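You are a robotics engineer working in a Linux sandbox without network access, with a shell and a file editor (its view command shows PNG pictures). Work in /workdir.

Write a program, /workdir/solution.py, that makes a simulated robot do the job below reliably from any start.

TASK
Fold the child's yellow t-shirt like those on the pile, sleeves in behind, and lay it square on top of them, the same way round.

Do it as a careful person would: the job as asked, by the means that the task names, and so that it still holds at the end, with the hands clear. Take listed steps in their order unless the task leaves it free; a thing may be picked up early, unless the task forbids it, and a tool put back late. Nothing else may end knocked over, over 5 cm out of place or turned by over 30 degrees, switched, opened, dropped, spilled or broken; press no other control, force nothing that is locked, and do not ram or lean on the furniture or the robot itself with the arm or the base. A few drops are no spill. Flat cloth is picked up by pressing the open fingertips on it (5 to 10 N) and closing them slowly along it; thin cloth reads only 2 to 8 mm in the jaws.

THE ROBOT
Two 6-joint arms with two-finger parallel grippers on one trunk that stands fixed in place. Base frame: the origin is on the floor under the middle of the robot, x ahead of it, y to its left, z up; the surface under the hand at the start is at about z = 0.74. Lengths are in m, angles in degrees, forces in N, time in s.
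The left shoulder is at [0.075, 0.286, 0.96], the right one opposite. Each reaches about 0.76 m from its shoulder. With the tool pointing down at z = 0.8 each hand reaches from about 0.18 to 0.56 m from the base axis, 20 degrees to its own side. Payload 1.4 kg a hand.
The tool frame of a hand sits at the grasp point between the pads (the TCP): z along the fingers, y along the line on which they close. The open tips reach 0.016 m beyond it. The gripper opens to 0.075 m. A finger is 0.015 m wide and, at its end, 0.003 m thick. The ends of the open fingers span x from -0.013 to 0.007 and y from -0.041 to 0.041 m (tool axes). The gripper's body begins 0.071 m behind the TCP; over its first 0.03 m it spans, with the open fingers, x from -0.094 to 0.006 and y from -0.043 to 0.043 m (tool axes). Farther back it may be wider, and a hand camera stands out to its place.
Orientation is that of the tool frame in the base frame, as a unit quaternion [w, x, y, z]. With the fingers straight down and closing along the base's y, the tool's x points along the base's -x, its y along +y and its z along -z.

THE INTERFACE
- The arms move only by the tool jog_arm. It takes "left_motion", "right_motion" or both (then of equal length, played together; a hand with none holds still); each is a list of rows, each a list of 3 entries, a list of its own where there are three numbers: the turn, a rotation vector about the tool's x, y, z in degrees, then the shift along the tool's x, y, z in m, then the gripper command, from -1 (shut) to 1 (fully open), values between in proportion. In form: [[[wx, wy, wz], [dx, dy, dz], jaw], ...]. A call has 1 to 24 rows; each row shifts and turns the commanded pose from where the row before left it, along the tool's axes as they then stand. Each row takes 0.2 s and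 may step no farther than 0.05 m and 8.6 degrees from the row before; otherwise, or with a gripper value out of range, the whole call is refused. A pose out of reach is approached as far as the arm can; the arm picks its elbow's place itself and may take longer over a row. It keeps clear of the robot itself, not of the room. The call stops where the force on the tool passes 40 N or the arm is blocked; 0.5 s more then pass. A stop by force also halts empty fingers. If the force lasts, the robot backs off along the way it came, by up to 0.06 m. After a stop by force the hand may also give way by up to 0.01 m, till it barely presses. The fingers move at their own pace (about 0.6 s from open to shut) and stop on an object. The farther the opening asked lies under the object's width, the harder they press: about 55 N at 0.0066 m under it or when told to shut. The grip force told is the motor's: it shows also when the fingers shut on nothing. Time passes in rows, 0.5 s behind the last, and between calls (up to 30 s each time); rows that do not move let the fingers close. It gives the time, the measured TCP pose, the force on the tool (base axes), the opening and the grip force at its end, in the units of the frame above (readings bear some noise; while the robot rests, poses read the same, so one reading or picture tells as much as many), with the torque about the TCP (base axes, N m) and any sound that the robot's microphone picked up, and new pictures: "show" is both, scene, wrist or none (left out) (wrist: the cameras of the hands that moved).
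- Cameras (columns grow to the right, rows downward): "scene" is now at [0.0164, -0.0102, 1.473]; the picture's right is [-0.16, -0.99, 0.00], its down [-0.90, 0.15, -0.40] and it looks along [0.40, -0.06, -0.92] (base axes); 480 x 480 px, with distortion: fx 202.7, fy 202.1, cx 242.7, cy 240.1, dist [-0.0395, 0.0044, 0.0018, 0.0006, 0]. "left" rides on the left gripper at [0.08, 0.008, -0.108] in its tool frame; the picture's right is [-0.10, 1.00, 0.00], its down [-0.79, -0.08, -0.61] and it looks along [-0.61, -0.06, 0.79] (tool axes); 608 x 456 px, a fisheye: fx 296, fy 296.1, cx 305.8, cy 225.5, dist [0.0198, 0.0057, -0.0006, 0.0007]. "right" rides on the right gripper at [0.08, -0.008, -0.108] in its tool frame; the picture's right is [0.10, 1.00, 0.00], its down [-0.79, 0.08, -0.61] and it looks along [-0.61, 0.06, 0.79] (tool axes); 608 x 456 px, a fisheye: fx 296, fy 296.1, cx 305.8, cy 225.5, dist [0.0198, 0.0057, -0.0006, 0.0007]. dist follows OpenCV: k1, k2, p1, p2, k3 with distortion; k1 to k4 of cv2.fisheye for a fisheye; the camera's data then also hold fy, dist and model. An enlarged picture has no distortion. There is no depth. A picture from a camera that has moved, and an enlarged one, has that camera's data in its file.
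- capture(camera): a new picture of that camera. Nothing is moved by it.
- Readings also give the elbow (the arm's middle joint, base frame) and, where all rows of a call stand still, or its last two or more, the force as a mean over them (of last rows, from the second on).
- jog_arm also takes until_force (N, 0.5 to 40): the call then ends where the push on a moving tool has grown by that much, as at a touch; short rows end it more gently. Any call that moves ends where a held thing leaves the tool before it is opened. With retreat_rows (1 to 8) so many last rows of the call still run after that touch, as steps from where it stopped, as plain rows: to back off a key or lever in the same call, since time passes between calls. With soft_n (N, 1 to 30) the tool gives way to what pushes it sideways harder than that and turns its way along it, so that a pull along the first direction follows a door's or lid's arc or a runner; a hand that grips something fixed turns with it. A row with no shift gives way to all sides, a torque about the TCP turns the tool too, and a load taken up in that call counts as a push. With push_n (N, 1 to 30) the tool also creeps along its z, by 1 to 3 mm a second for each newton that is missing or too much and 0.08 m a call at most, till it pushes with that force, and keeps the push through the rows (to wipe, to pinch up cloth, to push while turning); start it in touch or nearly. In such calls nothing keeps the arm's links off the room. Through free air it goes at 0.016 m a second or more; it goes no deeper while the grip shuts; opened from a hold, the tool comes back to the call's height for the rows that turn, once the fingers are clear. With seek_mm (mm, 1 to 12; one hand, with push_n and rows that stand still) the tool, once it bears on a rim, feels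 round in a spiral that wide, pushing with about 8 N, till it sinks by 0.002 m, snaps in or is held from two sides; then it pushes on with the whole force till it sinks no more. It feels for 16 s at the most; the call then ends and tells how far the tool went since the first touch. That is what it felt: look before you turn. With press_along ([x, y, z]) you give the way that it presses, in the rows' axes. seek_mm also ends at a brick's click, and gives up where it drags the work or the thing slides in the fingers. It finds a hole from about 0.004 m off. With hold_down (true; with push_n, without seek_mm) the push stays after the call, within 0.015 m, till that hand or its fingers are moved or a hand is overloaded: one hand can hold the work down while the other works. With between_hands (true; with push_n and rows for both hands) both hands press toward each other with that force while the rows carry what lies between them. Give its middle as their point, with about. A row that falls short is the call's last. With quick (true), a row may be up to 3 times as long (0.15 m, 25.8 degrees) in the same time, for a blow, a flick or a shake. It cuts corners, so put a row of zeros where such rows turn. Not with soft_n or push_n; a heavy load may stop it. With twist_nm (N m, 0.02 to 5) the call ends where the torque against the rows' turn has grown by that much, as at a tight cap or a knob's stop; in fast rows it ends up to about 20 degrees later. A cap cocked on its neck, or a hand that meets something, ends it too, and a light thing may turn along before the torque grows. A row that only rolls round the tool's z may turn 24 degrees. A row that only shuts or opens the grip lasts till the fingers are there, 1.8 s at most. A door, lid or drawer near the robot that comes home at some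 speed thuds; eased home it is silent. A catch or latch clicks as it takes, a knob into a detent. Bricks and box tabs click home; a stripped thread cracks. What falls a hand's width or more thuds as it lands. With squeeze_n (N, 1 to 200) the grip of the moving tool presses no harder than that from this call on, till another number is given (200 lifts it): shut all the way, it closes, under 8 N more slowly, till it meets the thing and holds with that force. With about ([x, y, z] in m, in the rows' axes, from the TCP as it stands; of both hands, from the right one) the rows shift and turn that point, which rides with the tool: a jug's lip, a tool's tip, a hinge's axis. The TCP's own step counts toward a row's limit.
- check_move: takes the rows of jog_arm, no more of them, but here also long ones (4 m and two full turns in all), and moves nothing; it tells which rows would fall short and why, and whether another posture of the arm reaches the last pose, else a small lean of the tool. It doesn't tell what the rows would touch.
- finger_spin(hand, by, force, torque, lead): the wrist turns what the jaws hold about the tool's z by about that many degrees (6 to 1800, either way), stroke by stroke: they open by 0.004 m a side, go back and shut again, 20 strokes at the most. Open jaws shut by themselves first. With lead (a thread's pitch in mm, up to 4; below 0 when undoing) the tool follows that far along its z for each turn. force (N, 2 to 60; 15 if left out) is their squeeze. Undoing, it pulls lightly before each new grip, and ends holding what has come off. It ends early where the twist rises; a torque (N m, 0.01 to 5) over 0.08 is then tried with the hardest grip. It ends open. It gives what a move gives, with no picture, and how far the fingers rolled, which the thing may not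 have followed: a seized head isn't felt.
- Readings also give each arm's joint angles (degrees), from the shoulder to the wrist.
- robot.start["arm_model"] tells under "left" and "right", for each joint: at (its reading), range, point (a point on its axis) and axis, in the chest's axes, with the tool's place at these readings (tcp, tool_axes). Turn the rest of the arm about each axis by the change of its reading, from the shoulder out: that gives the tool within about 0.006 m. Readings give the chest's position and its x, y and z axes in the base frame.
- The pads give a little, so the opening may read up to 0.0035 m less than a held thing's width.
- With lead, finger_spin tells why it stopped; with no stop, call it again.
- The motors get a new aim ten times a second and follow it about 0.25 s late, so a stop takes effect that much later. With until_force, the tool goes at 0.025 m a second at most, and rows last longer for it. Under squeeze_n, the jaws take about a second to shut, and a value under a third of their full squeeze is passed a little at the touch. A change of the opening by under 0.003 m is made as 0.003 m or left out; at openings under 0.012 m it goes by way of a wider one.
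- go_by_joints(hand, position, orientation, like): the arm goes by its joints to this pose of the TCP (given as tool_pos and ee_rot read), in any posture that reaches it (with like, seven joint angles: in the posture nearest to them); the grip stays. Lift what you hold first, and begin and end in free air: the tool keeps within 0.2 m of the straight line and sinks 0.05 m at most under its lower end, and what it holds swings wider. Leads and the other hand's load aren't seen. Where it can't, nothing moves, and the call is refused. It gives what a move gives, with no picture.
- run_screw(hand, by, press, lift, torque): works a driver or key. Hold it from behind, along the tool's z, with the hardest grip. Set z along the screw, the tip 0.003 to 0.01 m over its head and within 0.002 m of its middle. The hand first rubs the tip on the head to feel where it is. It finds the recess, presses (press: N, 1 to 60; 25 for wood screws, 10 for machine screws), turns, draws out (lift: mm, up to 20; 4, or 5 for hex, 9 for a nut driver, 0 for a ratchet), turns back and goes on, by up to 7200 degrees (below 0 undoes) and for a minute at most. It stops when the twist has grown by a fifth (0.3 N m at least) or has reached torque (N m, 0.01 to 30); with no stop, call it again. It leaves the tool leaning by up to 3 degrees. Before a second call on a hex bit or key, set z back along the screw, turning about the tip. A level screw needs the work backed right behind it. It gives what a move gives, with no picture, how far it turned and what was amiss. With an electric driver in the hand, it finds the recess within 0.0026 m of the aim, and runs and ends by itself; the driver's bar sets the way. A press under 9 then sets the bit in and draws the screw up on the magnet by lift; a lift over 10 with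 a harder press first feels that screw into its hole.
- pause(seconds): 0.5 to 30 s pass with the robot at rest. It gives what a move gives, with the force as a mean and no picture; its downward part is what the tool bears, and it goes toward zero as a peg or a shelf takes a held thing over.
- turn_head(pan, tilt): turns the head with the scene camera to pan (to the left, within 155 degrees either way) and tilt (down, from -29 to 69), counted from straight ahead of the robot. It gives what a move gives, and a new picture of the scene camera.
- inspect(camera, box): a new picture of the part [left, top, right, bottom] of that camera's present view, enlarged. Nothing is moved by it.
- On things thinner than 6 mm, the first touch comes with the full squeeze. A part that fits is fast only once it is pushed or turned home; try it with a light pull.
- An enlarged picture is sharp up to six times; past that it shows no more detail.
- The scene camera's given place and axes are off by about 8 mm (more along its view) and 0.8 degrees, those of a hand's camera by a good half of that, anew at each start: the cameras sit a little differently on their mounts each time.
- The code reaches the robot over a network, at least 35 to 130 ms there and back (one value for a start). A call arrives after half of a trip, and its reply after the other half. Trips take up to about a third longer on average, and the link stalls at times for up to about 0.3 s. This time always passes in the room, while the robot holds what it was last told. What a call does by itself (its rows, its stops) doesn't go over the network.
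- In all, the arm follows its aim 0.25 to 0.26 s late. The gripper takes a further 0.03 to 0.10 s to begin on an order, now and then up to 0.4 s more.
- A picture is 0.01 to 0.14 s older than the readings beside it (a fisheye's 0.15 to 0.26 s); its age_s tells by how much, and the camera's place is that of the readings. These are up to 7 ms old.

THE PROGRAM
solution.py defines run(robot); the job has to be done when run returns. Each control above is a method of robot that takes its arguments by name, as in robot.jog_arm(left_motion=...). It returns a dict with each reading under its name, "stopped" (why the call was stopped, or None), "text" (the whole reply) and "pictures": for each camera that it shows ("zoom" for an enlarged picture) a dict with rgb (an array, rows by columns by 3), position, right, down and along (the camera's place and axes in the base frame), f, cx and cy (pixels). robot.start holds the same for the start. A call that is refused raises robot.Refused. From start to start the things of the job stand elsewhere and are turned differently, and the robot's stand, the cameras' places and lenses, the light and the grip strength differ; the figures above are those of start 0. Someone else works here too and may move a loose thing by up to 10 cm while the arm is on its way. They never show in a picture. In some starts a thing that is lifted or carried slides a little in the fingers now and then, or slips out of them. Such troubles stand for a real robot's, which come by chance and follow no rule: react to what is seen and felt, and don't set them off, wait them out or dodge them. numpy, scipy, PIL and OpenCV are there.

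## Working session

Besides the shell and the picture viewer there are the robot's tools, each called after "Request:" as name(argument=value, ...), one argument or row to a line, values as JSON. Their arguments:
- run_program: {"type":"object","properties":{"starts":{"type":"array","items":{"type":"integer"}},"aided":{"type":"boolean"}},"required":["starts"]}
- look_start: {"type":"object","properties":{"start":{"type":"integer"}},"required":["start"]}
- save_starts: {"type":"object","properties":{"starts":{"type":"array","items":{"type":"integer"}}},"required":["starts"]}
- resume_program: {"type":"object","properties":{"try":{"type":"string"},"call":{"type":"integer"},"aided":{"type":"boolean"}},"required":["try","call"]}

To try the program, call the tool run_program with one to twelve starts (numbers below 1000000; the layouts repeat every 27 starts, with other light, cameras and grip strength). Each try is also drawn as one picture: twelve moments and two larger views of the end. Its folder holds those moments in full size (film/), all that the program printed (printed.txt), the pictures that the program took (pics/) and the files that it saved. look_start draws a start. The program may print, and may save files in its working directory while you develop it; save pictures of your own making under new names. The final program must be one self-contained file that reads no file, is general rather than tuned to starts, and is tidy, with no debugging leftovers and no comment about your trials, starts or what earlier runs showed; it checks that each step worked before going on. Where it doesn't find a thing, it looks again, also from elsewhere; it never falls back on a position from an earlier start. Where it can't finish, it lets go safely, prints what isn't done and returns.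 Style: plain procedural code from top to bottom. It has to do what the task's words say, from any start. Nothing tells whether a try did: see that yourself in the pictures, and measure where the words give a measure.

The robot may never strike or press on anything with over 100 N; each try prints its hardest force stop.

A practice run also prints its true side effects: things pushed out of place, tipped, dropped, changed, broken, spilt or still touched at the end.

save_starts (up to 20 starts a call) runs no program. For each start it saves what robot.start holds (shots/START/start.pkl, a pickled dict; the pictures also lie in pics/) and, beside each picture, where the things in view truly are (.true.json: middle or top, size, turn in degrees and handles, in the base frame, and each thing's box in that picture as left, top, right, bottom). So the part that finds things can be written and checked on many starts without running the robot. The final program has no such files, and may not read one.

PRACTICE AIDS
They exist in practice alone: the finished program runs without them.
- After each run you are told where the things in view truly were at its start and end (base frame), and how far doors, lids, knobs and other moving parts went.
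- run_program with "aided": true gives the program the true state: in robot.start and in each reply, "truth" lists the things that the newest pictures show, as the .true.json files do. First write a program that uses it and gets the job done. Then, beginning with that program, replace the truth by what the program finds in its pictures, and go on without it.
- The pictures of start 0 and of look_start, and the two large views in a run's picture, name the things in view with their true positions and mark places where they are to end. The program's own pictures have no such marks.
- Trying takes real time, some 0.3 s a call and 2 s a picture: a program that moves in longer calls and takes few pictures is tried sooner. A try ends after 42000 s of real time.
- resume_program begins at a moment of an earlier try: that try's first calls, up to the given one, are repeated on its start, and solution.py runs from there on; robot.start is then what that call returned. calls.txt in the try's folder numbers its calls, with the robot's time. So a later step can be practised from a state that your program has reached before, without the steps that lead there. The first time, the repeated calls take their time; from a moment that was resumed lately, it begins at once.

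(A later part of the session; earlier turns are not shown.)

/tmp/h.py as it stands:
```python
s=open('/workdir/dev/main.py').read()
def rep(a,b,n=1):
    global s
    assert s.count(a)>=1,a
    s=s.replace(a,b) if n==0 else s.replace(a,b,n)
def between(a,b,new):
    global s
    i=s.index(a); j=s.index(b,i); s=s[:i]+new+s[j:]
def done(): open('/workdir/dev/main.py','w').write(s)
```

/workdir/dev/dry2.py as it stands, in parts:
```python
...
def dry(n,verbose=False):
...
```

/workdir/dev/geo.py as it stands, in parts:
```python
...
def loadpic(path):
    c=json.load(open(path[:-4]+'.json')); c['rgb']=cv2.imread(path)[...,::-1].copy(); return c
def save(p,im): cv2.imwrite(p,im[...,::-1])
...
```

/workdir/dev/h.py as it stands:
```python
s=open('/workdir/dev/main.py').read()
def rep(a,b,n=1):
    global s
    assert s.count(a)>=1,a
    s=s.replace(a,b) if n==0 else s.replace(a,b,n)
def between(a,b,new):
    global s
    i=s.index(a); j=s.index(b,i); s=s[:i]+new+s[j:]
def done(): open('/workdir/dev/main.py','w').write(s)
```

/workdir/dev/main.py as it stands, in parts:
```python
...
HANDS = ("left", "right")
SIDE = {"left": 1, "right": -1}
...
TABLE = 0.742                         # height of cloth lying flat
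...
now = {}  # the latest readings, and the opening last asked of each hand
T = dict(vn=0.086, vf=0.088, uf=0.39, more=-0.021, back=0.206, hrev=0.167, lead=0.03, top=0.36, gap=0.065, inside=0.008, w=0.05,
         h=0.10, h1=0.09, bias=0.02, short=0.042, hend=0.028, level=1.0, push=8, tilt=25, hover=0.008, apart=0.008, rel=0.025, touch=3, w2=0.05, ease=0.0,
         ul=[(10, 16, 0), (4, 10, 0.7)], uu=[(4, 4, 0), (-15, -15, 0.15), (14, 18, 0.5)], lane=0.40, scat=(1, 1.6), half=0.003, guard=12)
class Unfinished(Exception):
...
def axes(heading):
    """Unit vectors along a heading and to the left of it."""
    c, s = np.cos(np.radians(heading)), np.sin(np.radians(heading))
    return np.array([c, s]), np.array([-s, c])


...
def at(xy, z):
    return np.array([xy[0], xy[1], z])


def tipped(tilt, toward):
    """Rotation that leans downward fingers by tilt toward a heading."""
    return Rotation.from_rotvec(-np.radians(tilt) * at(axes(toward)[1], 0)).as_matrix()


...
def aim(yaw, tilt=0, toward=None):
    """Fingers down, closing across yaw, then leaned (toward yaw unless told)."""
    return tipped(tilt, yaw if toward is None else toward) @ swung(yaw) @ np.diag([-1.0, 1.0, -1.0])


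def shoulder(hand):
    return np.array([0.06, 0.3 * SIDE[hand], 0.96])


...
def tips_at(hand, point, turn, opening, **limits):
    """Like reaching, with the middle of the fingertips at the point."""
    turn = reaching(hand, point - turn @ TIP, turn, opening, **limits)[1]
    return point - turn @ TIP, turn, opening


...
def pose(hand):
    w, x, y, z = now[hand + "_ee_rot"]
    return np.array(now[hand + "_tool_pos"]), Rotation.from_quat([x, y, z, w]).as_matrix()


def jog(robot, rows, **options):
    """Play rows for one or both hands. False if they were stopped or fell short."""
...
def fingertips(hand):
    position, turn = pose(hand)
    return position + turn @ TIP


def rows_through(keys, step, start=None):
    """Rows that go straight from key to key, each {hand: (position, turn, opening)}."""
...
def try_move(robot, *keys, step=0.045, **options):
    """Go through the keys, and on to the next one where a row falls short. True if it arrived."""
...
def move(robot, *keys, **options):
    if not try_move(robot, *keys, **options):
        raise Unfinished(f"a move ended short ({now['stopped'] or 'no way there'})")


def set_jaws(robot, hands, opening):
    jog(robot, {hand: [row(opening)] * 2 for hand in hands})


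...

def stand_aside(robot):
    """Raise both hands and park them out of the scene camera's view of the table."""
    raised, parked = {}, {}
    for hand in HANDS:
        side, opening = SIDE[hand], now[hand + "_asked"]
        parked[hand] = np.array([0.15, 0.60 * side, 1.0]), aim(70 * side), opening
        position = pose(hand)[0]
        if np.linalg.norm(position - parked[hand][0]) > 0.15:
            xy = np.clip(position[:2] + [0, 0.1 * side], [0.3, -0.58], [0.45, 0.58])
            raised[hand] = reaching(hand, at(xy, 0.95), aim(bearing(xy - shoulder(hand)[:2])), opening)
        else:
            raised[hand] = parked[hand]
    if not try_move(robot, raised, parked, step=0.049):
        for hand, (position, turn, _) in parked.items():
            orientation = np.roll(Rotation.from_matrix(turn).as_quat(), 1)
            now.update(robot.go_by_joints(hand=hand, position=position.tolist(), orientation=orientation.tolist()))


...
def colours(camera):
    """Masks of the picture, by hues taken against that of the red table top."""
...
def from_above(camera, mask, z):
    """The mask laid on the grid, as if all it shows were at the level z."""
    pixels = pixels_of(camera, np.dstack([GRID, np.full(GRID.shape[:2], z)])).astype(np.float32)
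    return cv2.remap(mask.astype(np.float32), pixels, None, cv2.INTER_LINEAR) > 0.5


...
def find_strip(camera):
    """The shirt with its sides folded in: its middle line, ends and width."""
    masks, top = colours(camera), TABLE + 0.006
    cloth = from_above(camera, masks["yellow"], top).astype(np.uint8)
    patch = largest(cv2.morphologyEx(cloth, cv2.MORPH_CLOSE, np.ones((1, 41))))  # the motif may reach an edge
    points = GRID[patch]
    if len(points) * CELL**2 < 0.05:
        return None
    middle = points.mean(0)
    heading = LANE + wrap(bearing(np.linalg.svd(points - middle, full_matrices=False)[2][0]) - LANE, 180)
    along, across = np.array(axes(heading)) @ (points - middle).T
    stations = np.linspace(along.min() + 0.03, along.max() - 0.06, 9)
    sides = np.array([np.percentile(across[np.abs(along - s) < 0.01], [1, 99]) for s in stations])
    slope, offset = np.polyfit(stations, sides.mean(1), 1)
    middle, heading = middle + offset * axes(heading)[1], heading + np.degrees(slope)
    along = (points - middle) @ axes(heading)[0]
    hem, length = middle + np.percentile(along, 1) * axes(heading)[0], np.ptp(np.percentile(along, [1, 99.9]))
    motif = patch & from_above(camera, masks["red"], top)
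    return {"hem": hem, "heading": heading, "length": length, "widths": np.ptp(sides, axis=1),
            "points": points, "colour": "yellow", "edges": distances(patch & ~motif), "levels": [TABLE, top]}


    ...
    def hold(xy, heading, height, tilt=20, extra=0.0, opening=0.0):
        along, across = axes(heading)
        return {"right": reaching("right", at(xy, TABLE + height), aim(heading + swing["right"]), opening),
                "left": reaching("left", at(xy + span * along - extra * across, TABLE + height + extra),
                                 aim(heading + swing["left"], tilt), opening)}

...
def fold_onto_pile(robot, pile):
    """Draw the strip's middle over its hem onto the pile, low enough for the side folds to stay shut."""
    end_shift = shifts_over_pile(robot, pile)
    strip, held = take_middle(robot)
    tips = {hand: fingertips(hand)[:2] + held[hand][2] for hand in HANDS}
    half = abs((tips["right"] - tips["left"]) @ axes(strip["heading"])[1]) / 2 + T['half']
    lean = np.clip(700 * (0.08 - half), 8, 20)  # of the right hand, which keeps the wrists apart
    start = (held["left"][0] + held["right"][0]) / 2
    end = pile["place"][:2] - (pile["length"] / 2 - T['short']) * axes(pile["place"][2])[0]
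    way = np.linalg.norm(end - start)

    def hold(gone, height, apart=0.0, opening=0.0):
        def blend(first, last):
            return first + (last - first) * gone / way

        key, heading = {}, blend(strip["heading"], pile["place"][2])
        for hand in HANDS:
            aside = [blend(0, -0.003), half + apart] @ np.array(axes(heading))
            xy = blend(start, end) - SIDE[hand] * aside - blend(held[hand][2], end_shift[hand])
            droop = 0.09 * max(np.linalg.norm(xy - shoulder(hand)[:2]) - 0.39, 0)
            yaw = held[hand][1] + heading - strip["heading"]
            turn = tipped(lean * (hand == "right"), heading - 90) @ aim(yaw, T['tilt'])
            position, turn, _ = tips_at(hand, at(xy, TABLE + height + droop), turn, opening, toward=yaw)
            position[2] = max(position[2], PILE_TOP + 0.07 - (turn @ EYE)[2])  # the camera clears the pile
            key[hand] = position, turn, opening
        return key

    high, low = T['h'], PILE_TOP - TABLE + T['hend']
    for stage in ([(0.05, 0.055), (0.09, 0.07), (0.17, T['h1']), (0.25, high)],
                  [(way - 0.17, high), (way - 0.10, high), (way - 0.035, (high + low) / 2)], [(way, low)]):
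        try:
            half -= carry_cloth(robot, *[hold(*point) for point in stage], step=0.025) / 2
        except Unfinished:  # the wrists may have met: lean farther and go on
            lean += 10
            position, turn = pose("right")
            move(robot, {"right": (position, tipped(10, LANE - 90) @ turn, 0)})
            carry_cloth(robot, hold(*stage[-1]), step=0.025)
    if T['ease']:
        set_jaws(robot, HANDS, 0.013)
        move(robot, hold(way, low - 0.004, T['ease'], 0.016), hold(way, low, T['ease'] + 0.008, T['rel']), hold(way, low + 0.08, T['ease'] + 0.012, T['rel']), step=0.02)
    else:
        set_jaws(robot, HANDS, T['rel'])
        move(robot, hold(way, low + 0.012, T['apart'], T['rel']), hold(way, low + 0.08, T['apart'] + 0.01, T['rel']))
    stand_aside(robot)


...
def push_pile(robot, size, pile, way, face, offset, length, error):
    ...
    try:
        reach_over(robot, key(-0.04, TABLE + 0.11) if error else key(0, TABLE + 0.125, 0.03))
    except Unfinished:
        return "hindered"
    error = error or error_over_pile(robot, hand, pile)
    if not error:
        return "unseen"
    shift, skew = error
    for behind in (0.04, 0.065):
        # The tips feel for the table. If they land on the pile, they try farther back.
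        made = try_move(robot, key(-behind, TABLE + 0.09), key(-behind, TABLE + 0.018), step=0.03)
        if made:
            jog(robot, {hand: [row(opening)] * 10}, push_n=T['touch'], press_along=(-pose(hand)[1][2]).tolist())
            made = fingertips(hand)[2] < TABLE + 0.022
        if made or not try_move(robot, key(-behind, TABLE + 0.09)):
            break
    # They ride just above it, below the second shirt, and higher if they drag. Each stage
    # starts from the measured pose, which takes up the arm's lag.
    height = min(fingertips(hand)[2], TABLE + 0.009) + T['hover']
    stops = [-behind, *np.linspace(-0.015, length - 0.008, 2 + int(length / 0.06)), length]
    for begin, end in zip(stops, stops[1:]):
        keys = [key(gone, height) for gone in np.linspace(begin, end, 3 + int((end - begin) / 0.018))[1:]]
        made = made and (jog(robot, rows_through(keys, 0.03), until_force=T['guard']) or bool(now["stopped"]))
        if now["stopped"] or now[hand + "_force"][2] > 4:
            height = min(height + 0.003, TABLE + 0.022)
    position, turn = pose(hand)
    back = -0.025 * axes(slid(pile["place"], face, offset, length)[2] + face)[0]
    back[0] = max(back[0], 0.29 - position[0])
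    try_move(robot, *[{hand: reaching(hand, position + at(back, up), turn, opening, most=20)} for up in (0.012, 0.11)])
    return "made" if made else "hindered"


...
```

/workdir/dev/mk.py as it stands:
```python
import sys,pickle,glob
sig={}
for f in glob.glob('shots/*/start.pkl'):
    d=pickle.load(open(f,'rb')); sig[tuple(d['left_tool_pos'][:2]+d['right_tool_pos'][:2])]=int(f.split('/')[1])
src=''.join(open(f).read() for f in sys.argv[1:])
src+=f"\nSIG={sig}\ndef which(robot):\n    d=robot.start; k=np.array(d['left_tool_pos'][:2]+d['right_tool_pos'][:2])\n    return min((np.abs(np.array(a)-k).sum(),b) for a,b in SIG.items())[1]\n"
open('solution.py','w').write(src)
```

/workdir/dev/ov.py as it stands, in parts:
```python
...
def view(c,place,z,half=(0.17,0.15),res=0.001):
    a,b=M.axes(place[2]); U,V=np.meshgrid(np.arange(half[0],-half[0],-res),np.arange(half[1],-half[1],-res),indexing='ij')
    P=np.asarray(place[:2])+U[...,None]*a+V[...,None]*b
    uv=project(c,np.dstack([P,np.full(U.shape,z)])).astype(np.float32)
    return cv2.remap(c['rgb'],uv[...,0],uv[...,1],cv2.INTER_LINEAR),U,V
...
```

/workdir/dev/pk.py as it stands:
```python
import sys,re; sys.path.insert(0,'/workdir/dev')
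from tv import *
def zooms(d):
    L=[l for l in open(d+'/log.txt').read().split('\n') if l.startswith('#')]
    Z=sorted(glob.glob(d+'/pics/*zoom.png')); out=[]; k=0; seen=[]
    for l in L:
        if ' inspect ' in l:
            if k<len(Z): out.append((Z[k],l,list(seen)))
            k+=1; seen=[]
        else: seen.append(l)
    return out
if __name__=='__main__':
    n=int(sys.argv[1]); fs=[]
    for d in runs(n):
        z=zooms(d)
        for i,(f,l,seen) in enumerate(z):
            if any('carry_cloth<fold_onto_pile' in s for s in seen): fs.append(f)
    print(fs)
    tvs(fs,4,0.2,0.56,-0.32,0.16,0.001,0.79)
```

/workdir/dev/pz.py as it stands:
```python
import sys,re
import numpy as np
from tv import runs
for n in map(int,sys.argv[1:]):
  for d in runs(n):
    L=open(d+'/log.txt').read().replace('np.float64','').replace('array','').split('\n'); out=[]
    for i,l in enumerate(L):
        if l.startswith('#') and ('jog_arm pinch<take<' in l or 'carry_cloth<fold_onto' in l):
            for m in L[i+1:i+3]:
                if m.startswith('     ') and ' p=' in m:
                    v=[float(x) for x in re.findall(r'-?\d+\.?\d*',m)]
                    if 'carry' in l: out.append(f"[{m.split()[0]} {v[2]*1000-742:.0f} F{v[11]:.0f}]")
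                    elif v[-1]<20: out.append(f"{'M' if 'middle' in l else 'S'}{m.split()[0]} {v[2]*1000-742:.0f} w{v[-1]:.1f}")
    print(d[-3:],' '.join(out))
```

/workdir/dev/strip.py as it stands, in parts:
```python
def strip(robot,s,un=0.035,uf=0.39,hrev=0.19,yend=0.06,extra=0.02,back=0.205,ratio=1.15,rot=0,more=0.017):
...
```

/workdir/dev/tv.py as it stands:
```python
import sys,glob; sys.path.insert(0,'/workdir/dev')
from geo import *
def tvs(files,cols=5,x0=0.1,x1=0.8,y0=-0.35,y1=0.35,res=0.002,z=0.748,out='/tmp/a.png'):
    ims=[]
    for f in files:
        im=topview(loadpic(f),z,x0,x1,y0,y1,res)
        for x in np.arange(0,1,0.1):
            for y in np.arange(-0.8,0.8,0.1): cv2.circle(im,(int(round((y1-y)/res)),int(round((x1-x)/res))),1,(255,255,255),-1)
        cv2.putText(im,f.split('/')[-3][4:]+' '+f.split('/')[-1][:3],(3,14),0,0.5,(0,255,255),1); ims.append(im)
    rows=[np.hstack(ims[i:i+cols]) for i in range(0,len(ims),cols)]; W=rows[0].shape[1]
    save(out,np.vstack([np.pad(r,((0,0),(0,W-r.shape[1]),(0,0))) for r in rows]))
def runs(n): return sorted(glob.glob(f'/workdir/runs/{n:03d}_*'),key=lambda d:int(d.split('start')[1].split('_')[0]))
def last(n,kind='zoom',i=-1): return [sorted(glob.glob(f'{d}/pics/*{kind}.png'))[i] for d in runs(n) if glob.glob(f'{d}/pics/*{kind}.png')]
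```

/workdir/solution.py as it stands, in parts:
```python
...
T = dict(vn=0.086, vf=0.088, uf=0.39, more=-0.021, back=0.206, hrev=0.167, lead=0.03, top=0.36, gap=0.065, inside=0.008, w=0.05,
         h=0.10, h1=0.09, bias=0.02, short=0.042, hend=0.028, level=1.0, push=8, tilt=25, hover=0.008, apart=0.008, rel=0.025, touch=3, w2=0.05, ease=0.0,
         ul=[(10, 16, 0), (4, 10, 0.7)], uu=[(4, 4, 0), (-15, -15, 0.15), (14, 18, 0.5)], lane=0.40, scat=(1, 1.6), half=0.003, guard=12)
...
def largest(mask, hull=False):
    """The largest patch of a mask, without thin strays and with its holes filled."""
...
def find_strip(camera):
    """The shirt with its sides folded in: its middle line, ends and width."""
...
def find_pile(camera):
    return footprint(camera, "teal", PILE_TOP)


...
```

View /tmp/o40.png

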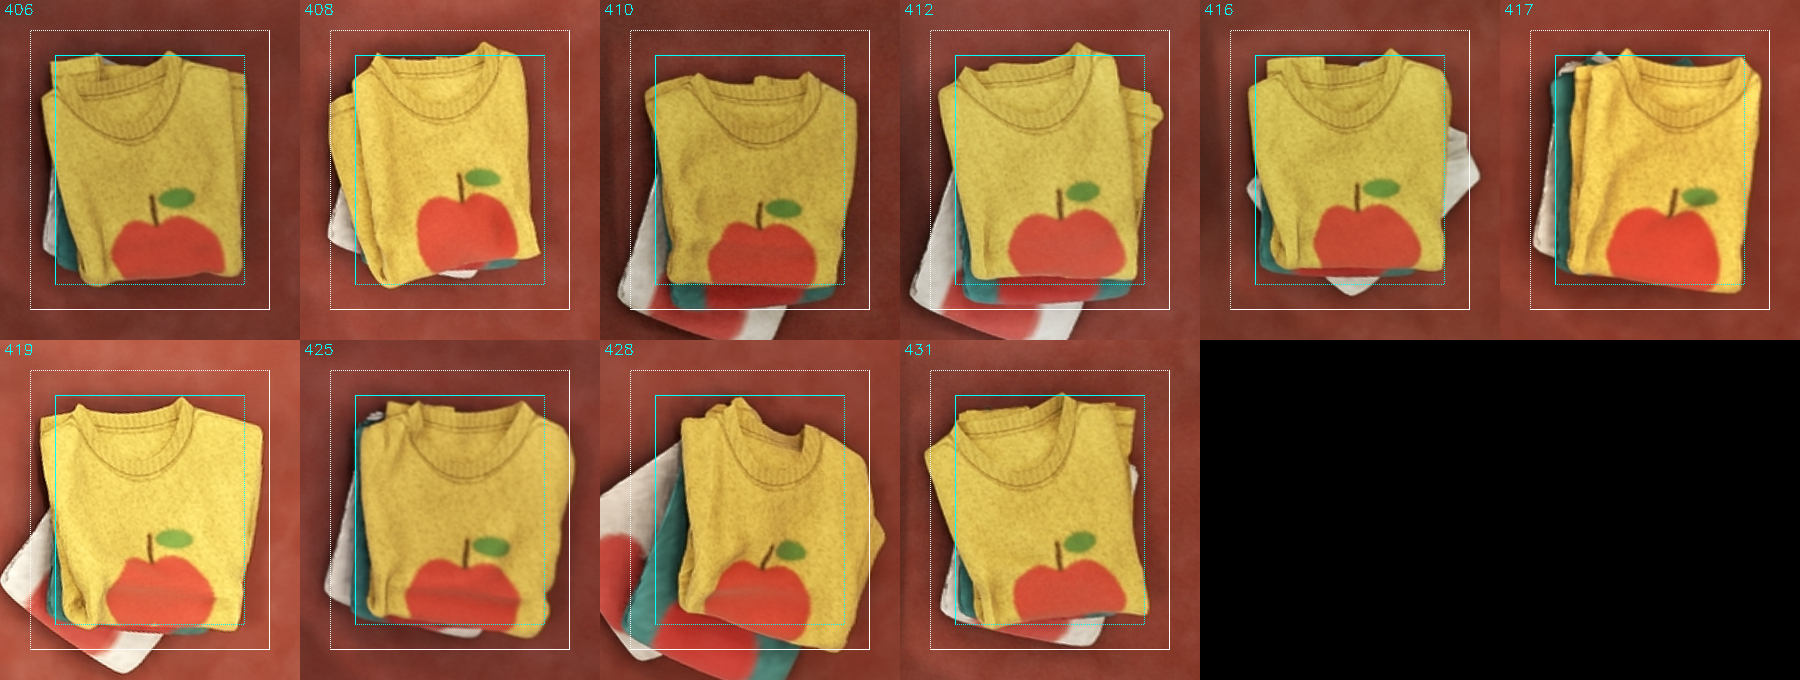

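View /tmp/s40.png

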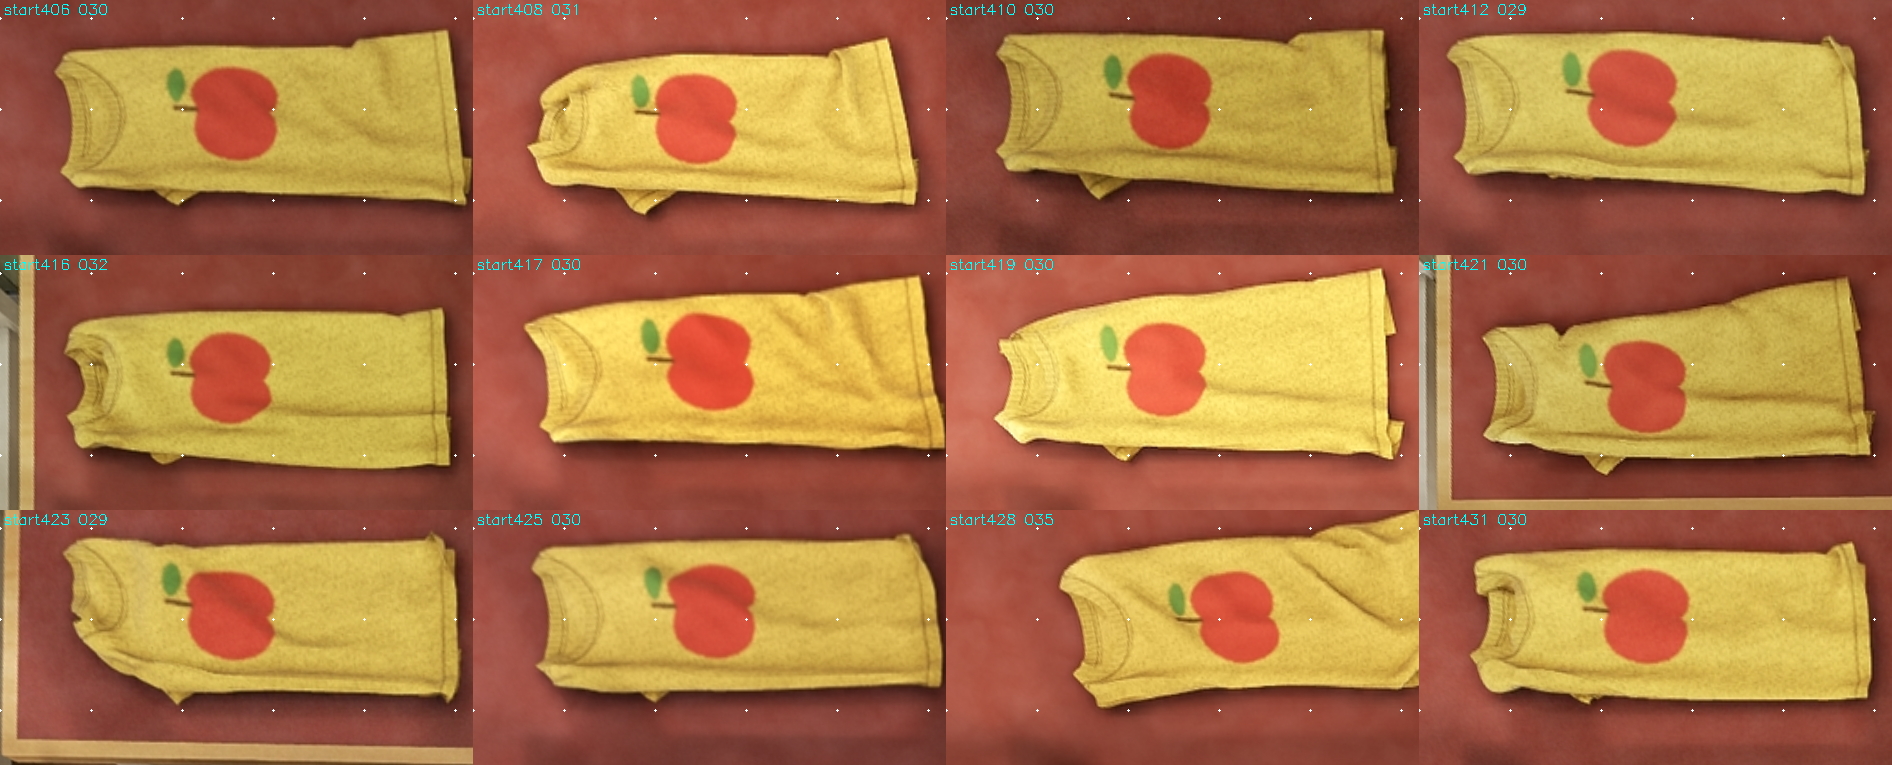

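```bash
cd /workdir; for s in 421 423; do sed -n '/reach_over<take<take_middle/,$p' runs/040_start$s/log.txt | sed 's/np.float64//g; s/array//g; s/ rot=[^F]*F/ F/' | grep -v 'stand_aside\|let_go' | cut -c1-130 | head -44; echo; done | awk 'length($0)>0' | head -75; cd dev; python3 pz.py 40 | sed 's/\[[^]]*\]//g'
```

```text
#73 jog_arm reach_over<take<take_middle t=184.1 real=2148
     l p=[0.426 0.263 0.88 ] e=[-2.  1.  3.] F=[0.0, -0.1, 0.2] w=38.3
     r p=[0.308 0.145 0.876] e=[ 5. -3. -0.] F=[-1.7, -2.6, -0.2] w=37.6
#74 jog_arm reach_over<take<take_middle t=185.5 real=2153
     l p=[0.443 0.257 0.838] e=[-2.  1. -0.] F=[-1.2, -0.6, 0.7] w=38.3
     r p=[0.307 0.218 0.833] e=[-1. -2. -1.] F=[-1.9, -3.4, 0.0] w=37.6
#75 pause reach_over<take<take_middle t=186.6 real=2156
     l p=[0.445 0.256 0.838] F=[-0.6, -0.6, 1.8] q=[1.8, 30.6, 0.0, 98.0, 49.3, 64.6, -81.7] rot=[0.155, 0.652, 0.725, -0.157]
     r p=[0.308 0.22  0.834] F=[-1.7, -4.4, 0.0] q=[62.8, 64.0, 0.0, 41.6, 49.4, 76.8, -28.0] rot=[-0.172, 0.707, -0.664, -0.171]
#76 capture hand_error<hand_error<take t=None real=2158
   > hand_error ('left', 'ok', (([ -2.,  -1., -12.]), ([ 0.1, -2.8, -0.8]), ([0.75, 0.  ])))
#77 capture hand_error<hand_error<take t=None real=2162
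   > hand_error ('right', 'ok', (([12., -9., -7.]), ([-7.2,  3.4,  0.4]), ([0.86, 0.  ])))
#78 jog_arm pinch<take<take_middle t=189.0 real=2174
     l p=[0.449 0.255 0.768] e=[-2. -2.  1.] F=[0.6, 0.1, 1.6] w=38.3
     r p=[0.285 0.234 0.77 ] e=[-4.  0.  3.] F=[0.2, 0.0, 2.5] w=37.6
#79 jog_arm pinch<take<take_middle t=196.6 real=2404
     l p=[0.445 0.254 0.757] e=[ -4.  -1. -11.] F=[-0.7, -0.4, 7.9] w=3.8
     r p=[0.295 0.243 0.769] e=[10.  9. -1.] F=[-0.8, -4.1, 10.0] w=0.0
#80 jog_arm set_jaws<pinch<take t=198.8 real=2481
     r p=[0.296 0.244 0.771] e=[1. 1. 3.] F=[-0.2, -0.2, -0.1] w=38.0
#81 jog_arm pinch<take<take_middle t=199.7 real=2511
     r p=[0.295 0.234 0.779] e=[ -3.   0. -11.] F=[-0.5, 0.9, -0.1] w=38.0
#82 jog_arm pinch<take<take_middle t=200.7 real=2545
     r p=[0.294 0.226 0.769] e=[-4. -8.  2.] F=[0.2, 0.4, 9.7] w=38.0
#83 jog_arm pinch<take<take_middle t=208.5 real=2781
     r p=[0.301 0.234 0.768] e=[ 7.  8. -0.] F=[0.4, -1.8, 10.7] w=0.0
#84 jog_arm set_jaws<pinch<take t=210.6 real=2843
     r p=[0.302 0.234 0.77 ] e=[ 1. -0.  1.] F=[1.1, 3.0, 1.3] w=38.0
#85 jog_arm pinch<take<take_middle t=211.4 real=2868
     r p=[0.303 0.234 0.78 ] e=[ -4.  -1. -10.] F=[-0.5, 0.3, -0.5] w=38.0
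#86 jog_arm pinch<take<take_middle t=212.4 real=2897
     r p=[0.303 0.228 0.769] e=[-4. -7.  2.] F=[-0.4, -0.8, 4.1] w=38.0
#87 jog_arm pinch<take<take_middle t=220.2 real=3123
     r p=[0.311 0.237 0.767] e=[ 8.  9. -2.] F=[1.0, -0.1, 14.1] w=0.0
#88 jog_arm set_jaws<pinch<take t=222.3 real=3182
     r p=[0.311 0.237 0.77 ] e=[0. 0. 2.] F=[2.0, 2.7, 2.9] w=38.0
#89 jog_arm pinch<take<take_middle t=223.1 real=3204
     r p=[0.313 0.233 0.778] e=[ -3.  -3. -12.] F=[-1.3, -1.5, 1.2] w=38.0
#90 jog_arm pinch<take<take_middle t=224.1 real=3235
     r p=[0.311 0.231 0.769] e=[-5. -5.  2.] F=[-0.4, 0.1, 7.5] w=38.0
#91 jog_arm pinch<take<take_middle t=227.5 real=3344
     r p=[0.319 0.238 0.768] e=[ 8.  8. -1.] F=[1.2, 0.9, 12.2] w=0.0
#92 jog_arm set_jaws<pinch<take t=229.6 real=3410
406 Sr 18 w5.3 Sl 15 w3.2 Ml 16 w6.7 Mr 30 w3.5      
408 Sr 19 w3.2 Sl 27 w4.6 Ml 17 w3.8 Mr 24 w0.0 Mr 24 w0.0 Mr 24 w2.4 Mr 24 w1.8      
410 Sr 21 w4.6 Sl 15 w3.6 Ml 18 w3.6 Mr 18 w6.1      
412 Sr 21 w3.8 Sl 26 w3.5 Ml 17 w4.5 Mr 37 w4.8      
416 Sr 17 w2.9 Sl 25 w3.2 Ml 17 w5.0 Mr 21 w4.7      
417 Sr 21 w3.4 Sl 16 w3.4 Ml 17 w6.2 Mr 29 w3.6      
419 Sr 23 w3.2 Sl 11 w4.6 Ml 15 w5.5 Mr 23 w4.6      
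421 Sr 17 w3.4 Sl 8 w3.4 Ml 15 w3.8 Mr 27 w0.0 Mr 26 w0.0 Mr 25 w0.0 Mr 26 w0.0
423 Sr 15 w3.3 Sl 16 w4.5
425 Sr 15 w4.0 Sl 23 w4.0 Ml 17 w3.2 Mr 32 w4.0      
428 Sr 29 w1.9 Sr 29 w3.2 Sl 12 w5.6 Ml 16 w3.4 Mr 33 w5.7      
431 Sr 20 w3.0 Sl 5 w4.1 Ml 16 w2.7 Mr 25 w4.6      
```

```bash
cd /workdir; grep -n 'find_strip' runs/040_start423/log.txt | sed 's/np.float64//g; s/array//g' | cut -c1-220; python3 - <<'E'
import sys; sys.path.insert(0,'/workdir/dev')
from pk import *
import main as M
d=[r for r in runs(40) if r.endswith('423')][0]
z=[a for a in zooms(d) if 'look_at_strip' in a[1]]
c=loadpic(z[-1][0]); m=M.colours(c)
im=np.hstack([c['rgb'],np.dstack([m['yellow'],m['teal'],m['red']]).astype(np.uint8)*255])
save('/tmp/a.png',cv2.resize(im,None,fx=0.6,fy=0.6))
E
```

```text
55:   > find_strip {'hem': [0.4, 0.001], 'heading': 88.838, 'length': 0.424, 'widths': [0.173, 0.167, 0.165, 0.164, 0.163, 0.161, 0.164, 0.156, 0.142]}
197:   > find_strip {'hem': [0.392, 0.003], 'heading': 85.006, 'length': 0.756, 'widths': [0.169, 0.165, 0.163, 0.165, 0.144, 0.027, 0.134, 0.134, 0.125]}
```

View /tmp/a.png

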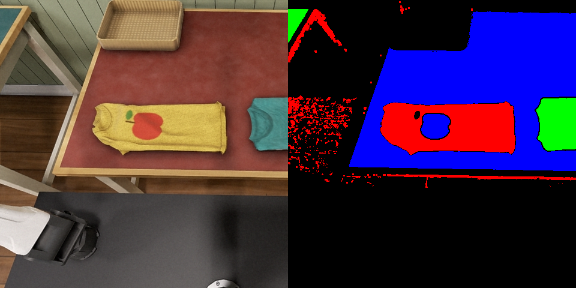

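```bash
cd /workdir; cat > dev/fl.py <<'E'
import sys,re,io,contextlib; sys.path.insert(0,'/workdir/dev')
from ov import *
R=[]
for n in map(int,sys.argv[1:]):
    for d in runs(n):
        try:
            z=zooms(d); k=[i for i,(f,l,seen) in enumerate(z) if any('carry_cloth<fold_onto_pile' in s for s in seen)]
            if not k: continue
            k=k[0]; before=[a for a in z[:k] if 'look_at_pile' in a[1]][-1]; pile=M.find_pile(loadpic(before[0])); strip=M.find_strip(loadpic(z[k-1][0]))
            im,U,V=view(loadpic(z[k][0]),pile['place'],0.795)
            y=M.largest(M.colours({'rgb':im})['yellow'],hull=True); u,v=U[y],V[y]; u0=u.min()
            W=lambda a,b:np.ptp(np.percentile(v[(u>u0+a)&(u<u0+b)],[0.3,99.7]))*1000
            L=open(d+'/log.txt').read().split('\n'); i=[i for i,l in enumerate(L) if 'carry_cloth<fold_onto' in l][0]
            w=[float(L[i+j].split('w=')[1]) for j in (1,2)]; p=[np.array([float(x) for x in re.findall(r'-?\d+\.?\d*',L[i+j])[:3]]) for j in (1,2)]
            R.append([n,int(d.split('start')[1]),*w,np.linalg.norm((p[0]-p[1])[:2])*1000,strip['widths'][4]*1000,W(0.03,0.05),W(0.14,0.2)])
        except Exception as e: pass
R=np.array(R); np.set_printoptions(precision=1,suppress=True)
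for n in np.unique(R[:,0]): print(int(n),len(R[R[:,0]==n]),'wl wr sep mid fold sh',R[R[:,0]==n][:,2:].mean(0),'sd sh',R[R[:,0]==n][:,-1].std().round(1))
X=np.c_[np.ones(len(R)),R[:,2]-5,R[:,3]-5,R[:,4]-130,R[:,5]-165]
for name,y in (('fold',R[:,6]),('sh',R[:,7]),('flare',R[:,7]-R[:,6])):
    b=np.linalg.lstsq(X,y,rcond=None)[0]; s=np.std(y-X@b); print(name,np.round(b,2).tolist(),'+-',np.round(s*np.sqrt(np.diag(np.linalg.inv(X.T@X))),2).tolist(),'sd',s.round(1))
E
python3 dev/fl.py 33 34 35 36 37 38 39 40 2>/dev/null; for r in 028 030 031 032 033 034 035 036; do f=$(ls -d runs/${r}_* | head -1); echo $r $(ls -d runs/${r}_* | wc -l) $(grep -m1 -A8 '^VAR' $f/solution.py | grep -o 'inside[^,]*' | sort | uniq | tr '\n' ' ') $(grep -o 'inside=[0-9.]*' $f/solution.py | head -1); done
```

```text
36 12 wl wr sep mid fold sh [  3.7   3.7 155.1 186.5 205.4 227.4] sd sh 8.4
37 11 wl wr sep mid fold sh [  3.9   3.6 132.5 165.6 180.1 209.5] sd sh 10.5
39 11 wl wr sep mid fold sh [  3.8   3.5 119.7 157.3 172.8 199.9] sd sh 8.3
40 10 wl wr sep mid fold sh [  3.7   3.2 133.  163.3 180.  207.3] sd sh 10.0
fold [180.15, -0.2, -0.43, 0.26, 0.73] +- [2.77, 1.11, 1.39, 0.13, 0.16] sd 7.0
sh [209.16, 0.5, 0.61, 0.48, 0.31] +- [2.89, 1.16, 1.45, 0.14, 0.16] sd 7.3
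flare [29.01, 0.7, 1.04, 0.22, -0.42] +- [2.92, 1.17, 1.47, 0.14, 0.17] sd 7.4
028 1 inside=0.002
030 12 inside=0.002
031 0
032 0
033 12 inside=0.002
034 12 inside=0.002
035 12 inside=0.008
036 12 inside=0.008ls: cannot access 'runs/031_*': No such file or directory
ls: cannot access 'runs/031_*': No such file or directory
grep: /solution.py: No such file or directory
grep: /solution.py: No such file or directory
ls: cannot access 'runs/032_*': No such file or directory
ls: cannot access 'runs/032_*': No such file or directory
grep: /solution.py: No such file or directory
grep: /solution.py: No such file or directory
```

```bash
cd /workdir; cat > /tmp/ed.py <<'E'
exec(open('/workdir/dev/h.py').read())
rep('''    cloth = from_above(camera, masks["yellow"], top).astype(np.uint8)
''','''    cloth = largest(from_above(camera, masks["yellow"], top)).astype(np.uint8)
''')
rep('''    motif = patch & from_above(camera, masks["red"], top)
    return {"hem": hem, "heading": heading, "length"''','''    if length > 0.5:
        return None
    motif = patch & from_above(camera, masks["red"], top)
    return {"hem": hem, "heading": heading, "length"''')
between('''    for behind in (0.04, 0.065):''','''    position, turn = pose(hand)
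    back = ''','''    for behind in (0.04, 0.065):
        # The tips feel for the table, twice, since the joints' friction can feign a touch.
        # If they land on the pile, they try farther back.
        made = try_move(robot, key(-behind, TABLE + 0.09), key(-behind, TABLE + 0.02), step=0.03)
        for force in (6, 5)[:2 * made]:
            jog(robot, rows_through([key(-behind, TABLE - 0.02)], 0.004), until_force=force)
        made = made and fingertips(hand)[2] < TABLE + 0.018
        if made or not try_move(robot, key(-behind, TABLE + 0.09)):
            break
    # They ride just above it, below the second shirt, and higher if they catch. Each stage
    # starts from the measured pose, which takes up the arm's lag.
    height = min(fingertips(hand)[2], TABLE + 0.007) + T['hover']
    stops = [-behind, *np.linspace(-0.015, length - 0.008, 2 + int(length / 0.06)), length]
    for begin, end in zip(stops, stops[1:]):
        keys = [key(gone, height) for gone in np.linspace(begin, end, 3 + int((end - begin) / 0.018))[1:]]
        made = made and (jog(robot, rows_through(keys, 0.03), until_force=T['guard']) or bool(now["stopped"]))
        if now["stopped"] or (begin < -0.02 and now[hand + "_force"][2] > 4):
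            height += 0.003
''')
between('''    lean = np.clip(700 * (0.08 - half), 8, 20)''','''    start = (held''','''    leeway = 0
''')
between('''        key, heading = {}, blend(strip''','''            position, turn, _ = tips_at(hand, at(xy, TABLE + height + droop)''','''        # Drawn with the hands nearer together, the side folds don't flare out behind them.
        spread = half + apart - T['narrow'] * np.interp(gone, [0, 0.05, way - 0.10, way - 0.035], [0, 1, 1, 0])
        lean = {"right": np.clip(700 * (0.08 - spread), 8, 26) + leeway,  # keeps the wrists apart
                "left": -np.clip(700 * (0.056 - spread), 0, 15)}
        key, heading = {}, blend(strip["heading"], pile["place"][2])
        for hand in HANDS:
            aside = [blend(0, -0.003), spread] @ np.array(axes(heading))
            xy = blend(start, end) - SIDE[hand] * aside - blend(held[hand][2], end_shift[hand])
            droop = 0.09 * max(np.linalg.norm(xy - shoulder(hand)[:2]) - 0.39, 0)
            yaw = held[hand][1] + heading - strip["heading"]
            turn = tipped(lean[hand], heading - 90) @ aim(yaw, T['tilt'])
''')
rep("            lean += 10\n","            leeway += 10\n")
between("    if T['ease']:","    stand_aside(robot)\n\n\ndef packet_offset",'''    # The fingers stroke their pleats outward as they open.
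    set_jaws(robot, HANDS, 0.013)
    move(robot, hold(way, low - 0.004, 0.014, 0.016), hold(way, low, 0.022, 0.025), hold(way, low + 0.08, 0.026, 0.025), step=0.02)
''')
rep("touch=3, w2=0.05, ease=0.0,","w2=0.05, narrow=0.02,")
rep("hover=0.008","hover=0.007")
rep("vn=0.086, vf=0.088, uf=0.39, more=-0.021, back=0.206, hrev=0.167","vn=0.094, vf=0.088, uf=0.39, more=-0.030, back=0.222, hrev=0.183")
done()
E
python3 /tmp/ed.py; cat > dev/var.py <<'E'
A=dict(narrow=.012); B=dict(narrow=.020); C=dict(narrow=.028); D=dict(narrow=.008,w2=.068,inside=.02)
VAR={406:A,408:B,410:C,412:B,416:D,417:C,419:B,421:A,423:B,425:C,428:A,431:D}
E
python3 dev/mk.py dev/main.py dev/var.py dev/wrap.py; cat > /tmp/d.py <<'E'
import sys; sys.path.insert(0,'/workdir/dev')
import dry2, main as M
M.T.update(narrow=.028)
for n in (0,18): dry2.dry(n)
for n,tag,rows in dry2.CALLS:
    if n==0 and tag.startswith('fold_onto'):
        for r in rows:
            import numpy as np
            from scipy.spatial.transform import Rotation as R
            f=lambda q:R.from_quat(np.roll(q,-1)).as_matrix()[:,2].round(2)
            print(np.round(r[0],3),f(r[1]),np.round(r[2],3),f(r[3]))
E
python3 /tmp/d.py 2>&1 | cut -c1-220; sed -n '/^def fold_onto_pile/,/^def packet_offset/p' dev/main.py
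```

```text
Done: the shirt is folded and lies square on the pile.
0 [ 0.41 -0.52] 10 t 277 bad 0  9
Done: the shirt is folded and lies square on the pile.
18 [ 0.53 -0.52] -20 t 260 bad 0  8
[0.444 0.196 0.81 ] [-0.25 -0.4  -0.88] [0.36  0.183 0.826] [ 0.43  0.39 -0.81]
[0.437 0.116 0.838] [-0.25 -0.4  -0.88] [0.352 0.103 0.845] [ 0.43  0.38 -0.81]
[0.429 0.037 0.856] [-0.25 -0.4  -0.88] [0.344 0.023 0.854] [ 0.44  0.38 -0.81]
[ 0.425 -0.003  0.863] [-0.25 -0.4  -0.88] [ 0.34  -0.017  0.856] [ 0.44  0.38 -0.81]
[ 0.416 -0.094  0.866] [-0.27 -0.6  -0.76] [ 0.331 -0.111  0.854] [ 0.44  0.38 -0.81]
[ 0.424 -0.183  0.859] [-0.15 -0.75 -0.64] [ 0.306 -0.199  0.844] [ 0.29  0.4  -0.87]
[ 0.431 -0.205  0.856] [-0.08 -0.77 -0.63] [ 0.296 -0.22   0.839] [ 0.21  0.4  -0.89]
[ 0.426 -0.239  0.85 ] [-0.   -0.8  -0.61] [ 0.292 -0.255  0.823] [ 0.21  0.4  -0.89]
[ 0.446 -0.242  0.86 ] [ 0.19 -0.75 -0.63] [ 0.27  -0.253  0.839] [ 0.17  0.41 -0.9 ]
[ 0.449 -0.242  0.923] [ 0.22 -0.79 -0.57] [ 0.267 -0.252  0.903] [ 0.17  0.41 -0.9 ]
def fold_onto_pile(robot, pile):
    """Draw the strip's middle over its hem onto the pile, low enough for the side folds to stay shut."""
    end_shift = shifts_over_pile(robot, pile)
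    strip, held = take_middle(robot)
    tips = {hand: fingertips(hand)[:2] + held[hand][2] for hand in HANDS}
    half = abs((tips["right"] - tips["left"]) @ axes(strip["heading"])[1]) / 2 + T['half']
    leeway = 0
    start = (held["left"][0] + held["right"][0]) / 2
    end = pile["place"][:2] - (pile["length"] / 2 - T['short']) * axes(pile["place"][2])[0]
    way = np.linalg.norm(end - start)

    def hold(gone, height, apart=0.0, opening=0.0):
        def blend(first, last):
            return first + (last - first) * gone / way

        # Drawn with the hands nearer together, the side folds don't flare out behind them.
        spread = half + apart - T['narrow'] * np.interp(gone, [0, 0.05, way - 0.10, way - 0.035], [0, 1, 1, 0])
        lean = {"right": np.clip(700 * (0.08 - spread), 8, 26) + leeway,  # keeps the wrists apart
                "left": -np.clip(700 * (0.056 - spread), 0, 15)}
        key, heading = {}, blend(strip["heading"], pile["place"][2])
        for hand in HANDS:
            aside = [blend(0, -0.003), spread] @ np.array(axes(heading))
            xy = blend(start, end) - SIDE[hand] * aside - blend(held[hand][2], end_shift[hand])
            droop = 0.09 * max(np.linalg.norm(xy - shoulder(hand)[:2]) - 0.39, 0)
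            yaw = held[hand][1] + heading - strip["heading"]
            turn = tipped(lean[hand], heading - 90) @ aim(yaw, T['tilt'])
            position, turn, _ = tips_at(hand, at(xy, TABLE + height + droop), turn, opening, toward=yaw)
            position[2] = max(position[2], PILE_TOP + 0.07 - (turn @ EYE)[2])  # the camera clears the pile
            key[hand] = position, turn, opening
        return key

    high, low = T['h'], PILE_TOP - TABLE + T['hend']
    for stage in ([(0.05, 0.055), (0.09, 0.07), (0.17, T['h1']), (0.25, high)],
                  [(way - 0.17, high), (way - 0.10, high), (way - 0.035, (high + low) / 2)], [(way, low)]):
        try:
            half -= carry_cloth(robot, *[hold(*point) for point in stage], step=0.025) / 2
        except Unfinished:  # the wrists may have met: lean farther and go on
            leeway += 10
            position, turn = pose("right")
            move(robot, {"right": (position, tipped(10, LANE - 90) @ turn, 0)})
            carry_cloth(robot, hold(*stage[-1]), step=0.025)
    # The fingers stroke their pleats outward as they open.
    set_jaws(robot, HANDS, 0.013)
    move(robot, hold(way, low - 0.004, 0.014, 0.016), hold(way, low, 0.022, 0.025), hold(way, low + 0.08, 0.026, 0.025), step=0.02)
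    stand_aside(robot)


def packet_offset(robot, pile):
```

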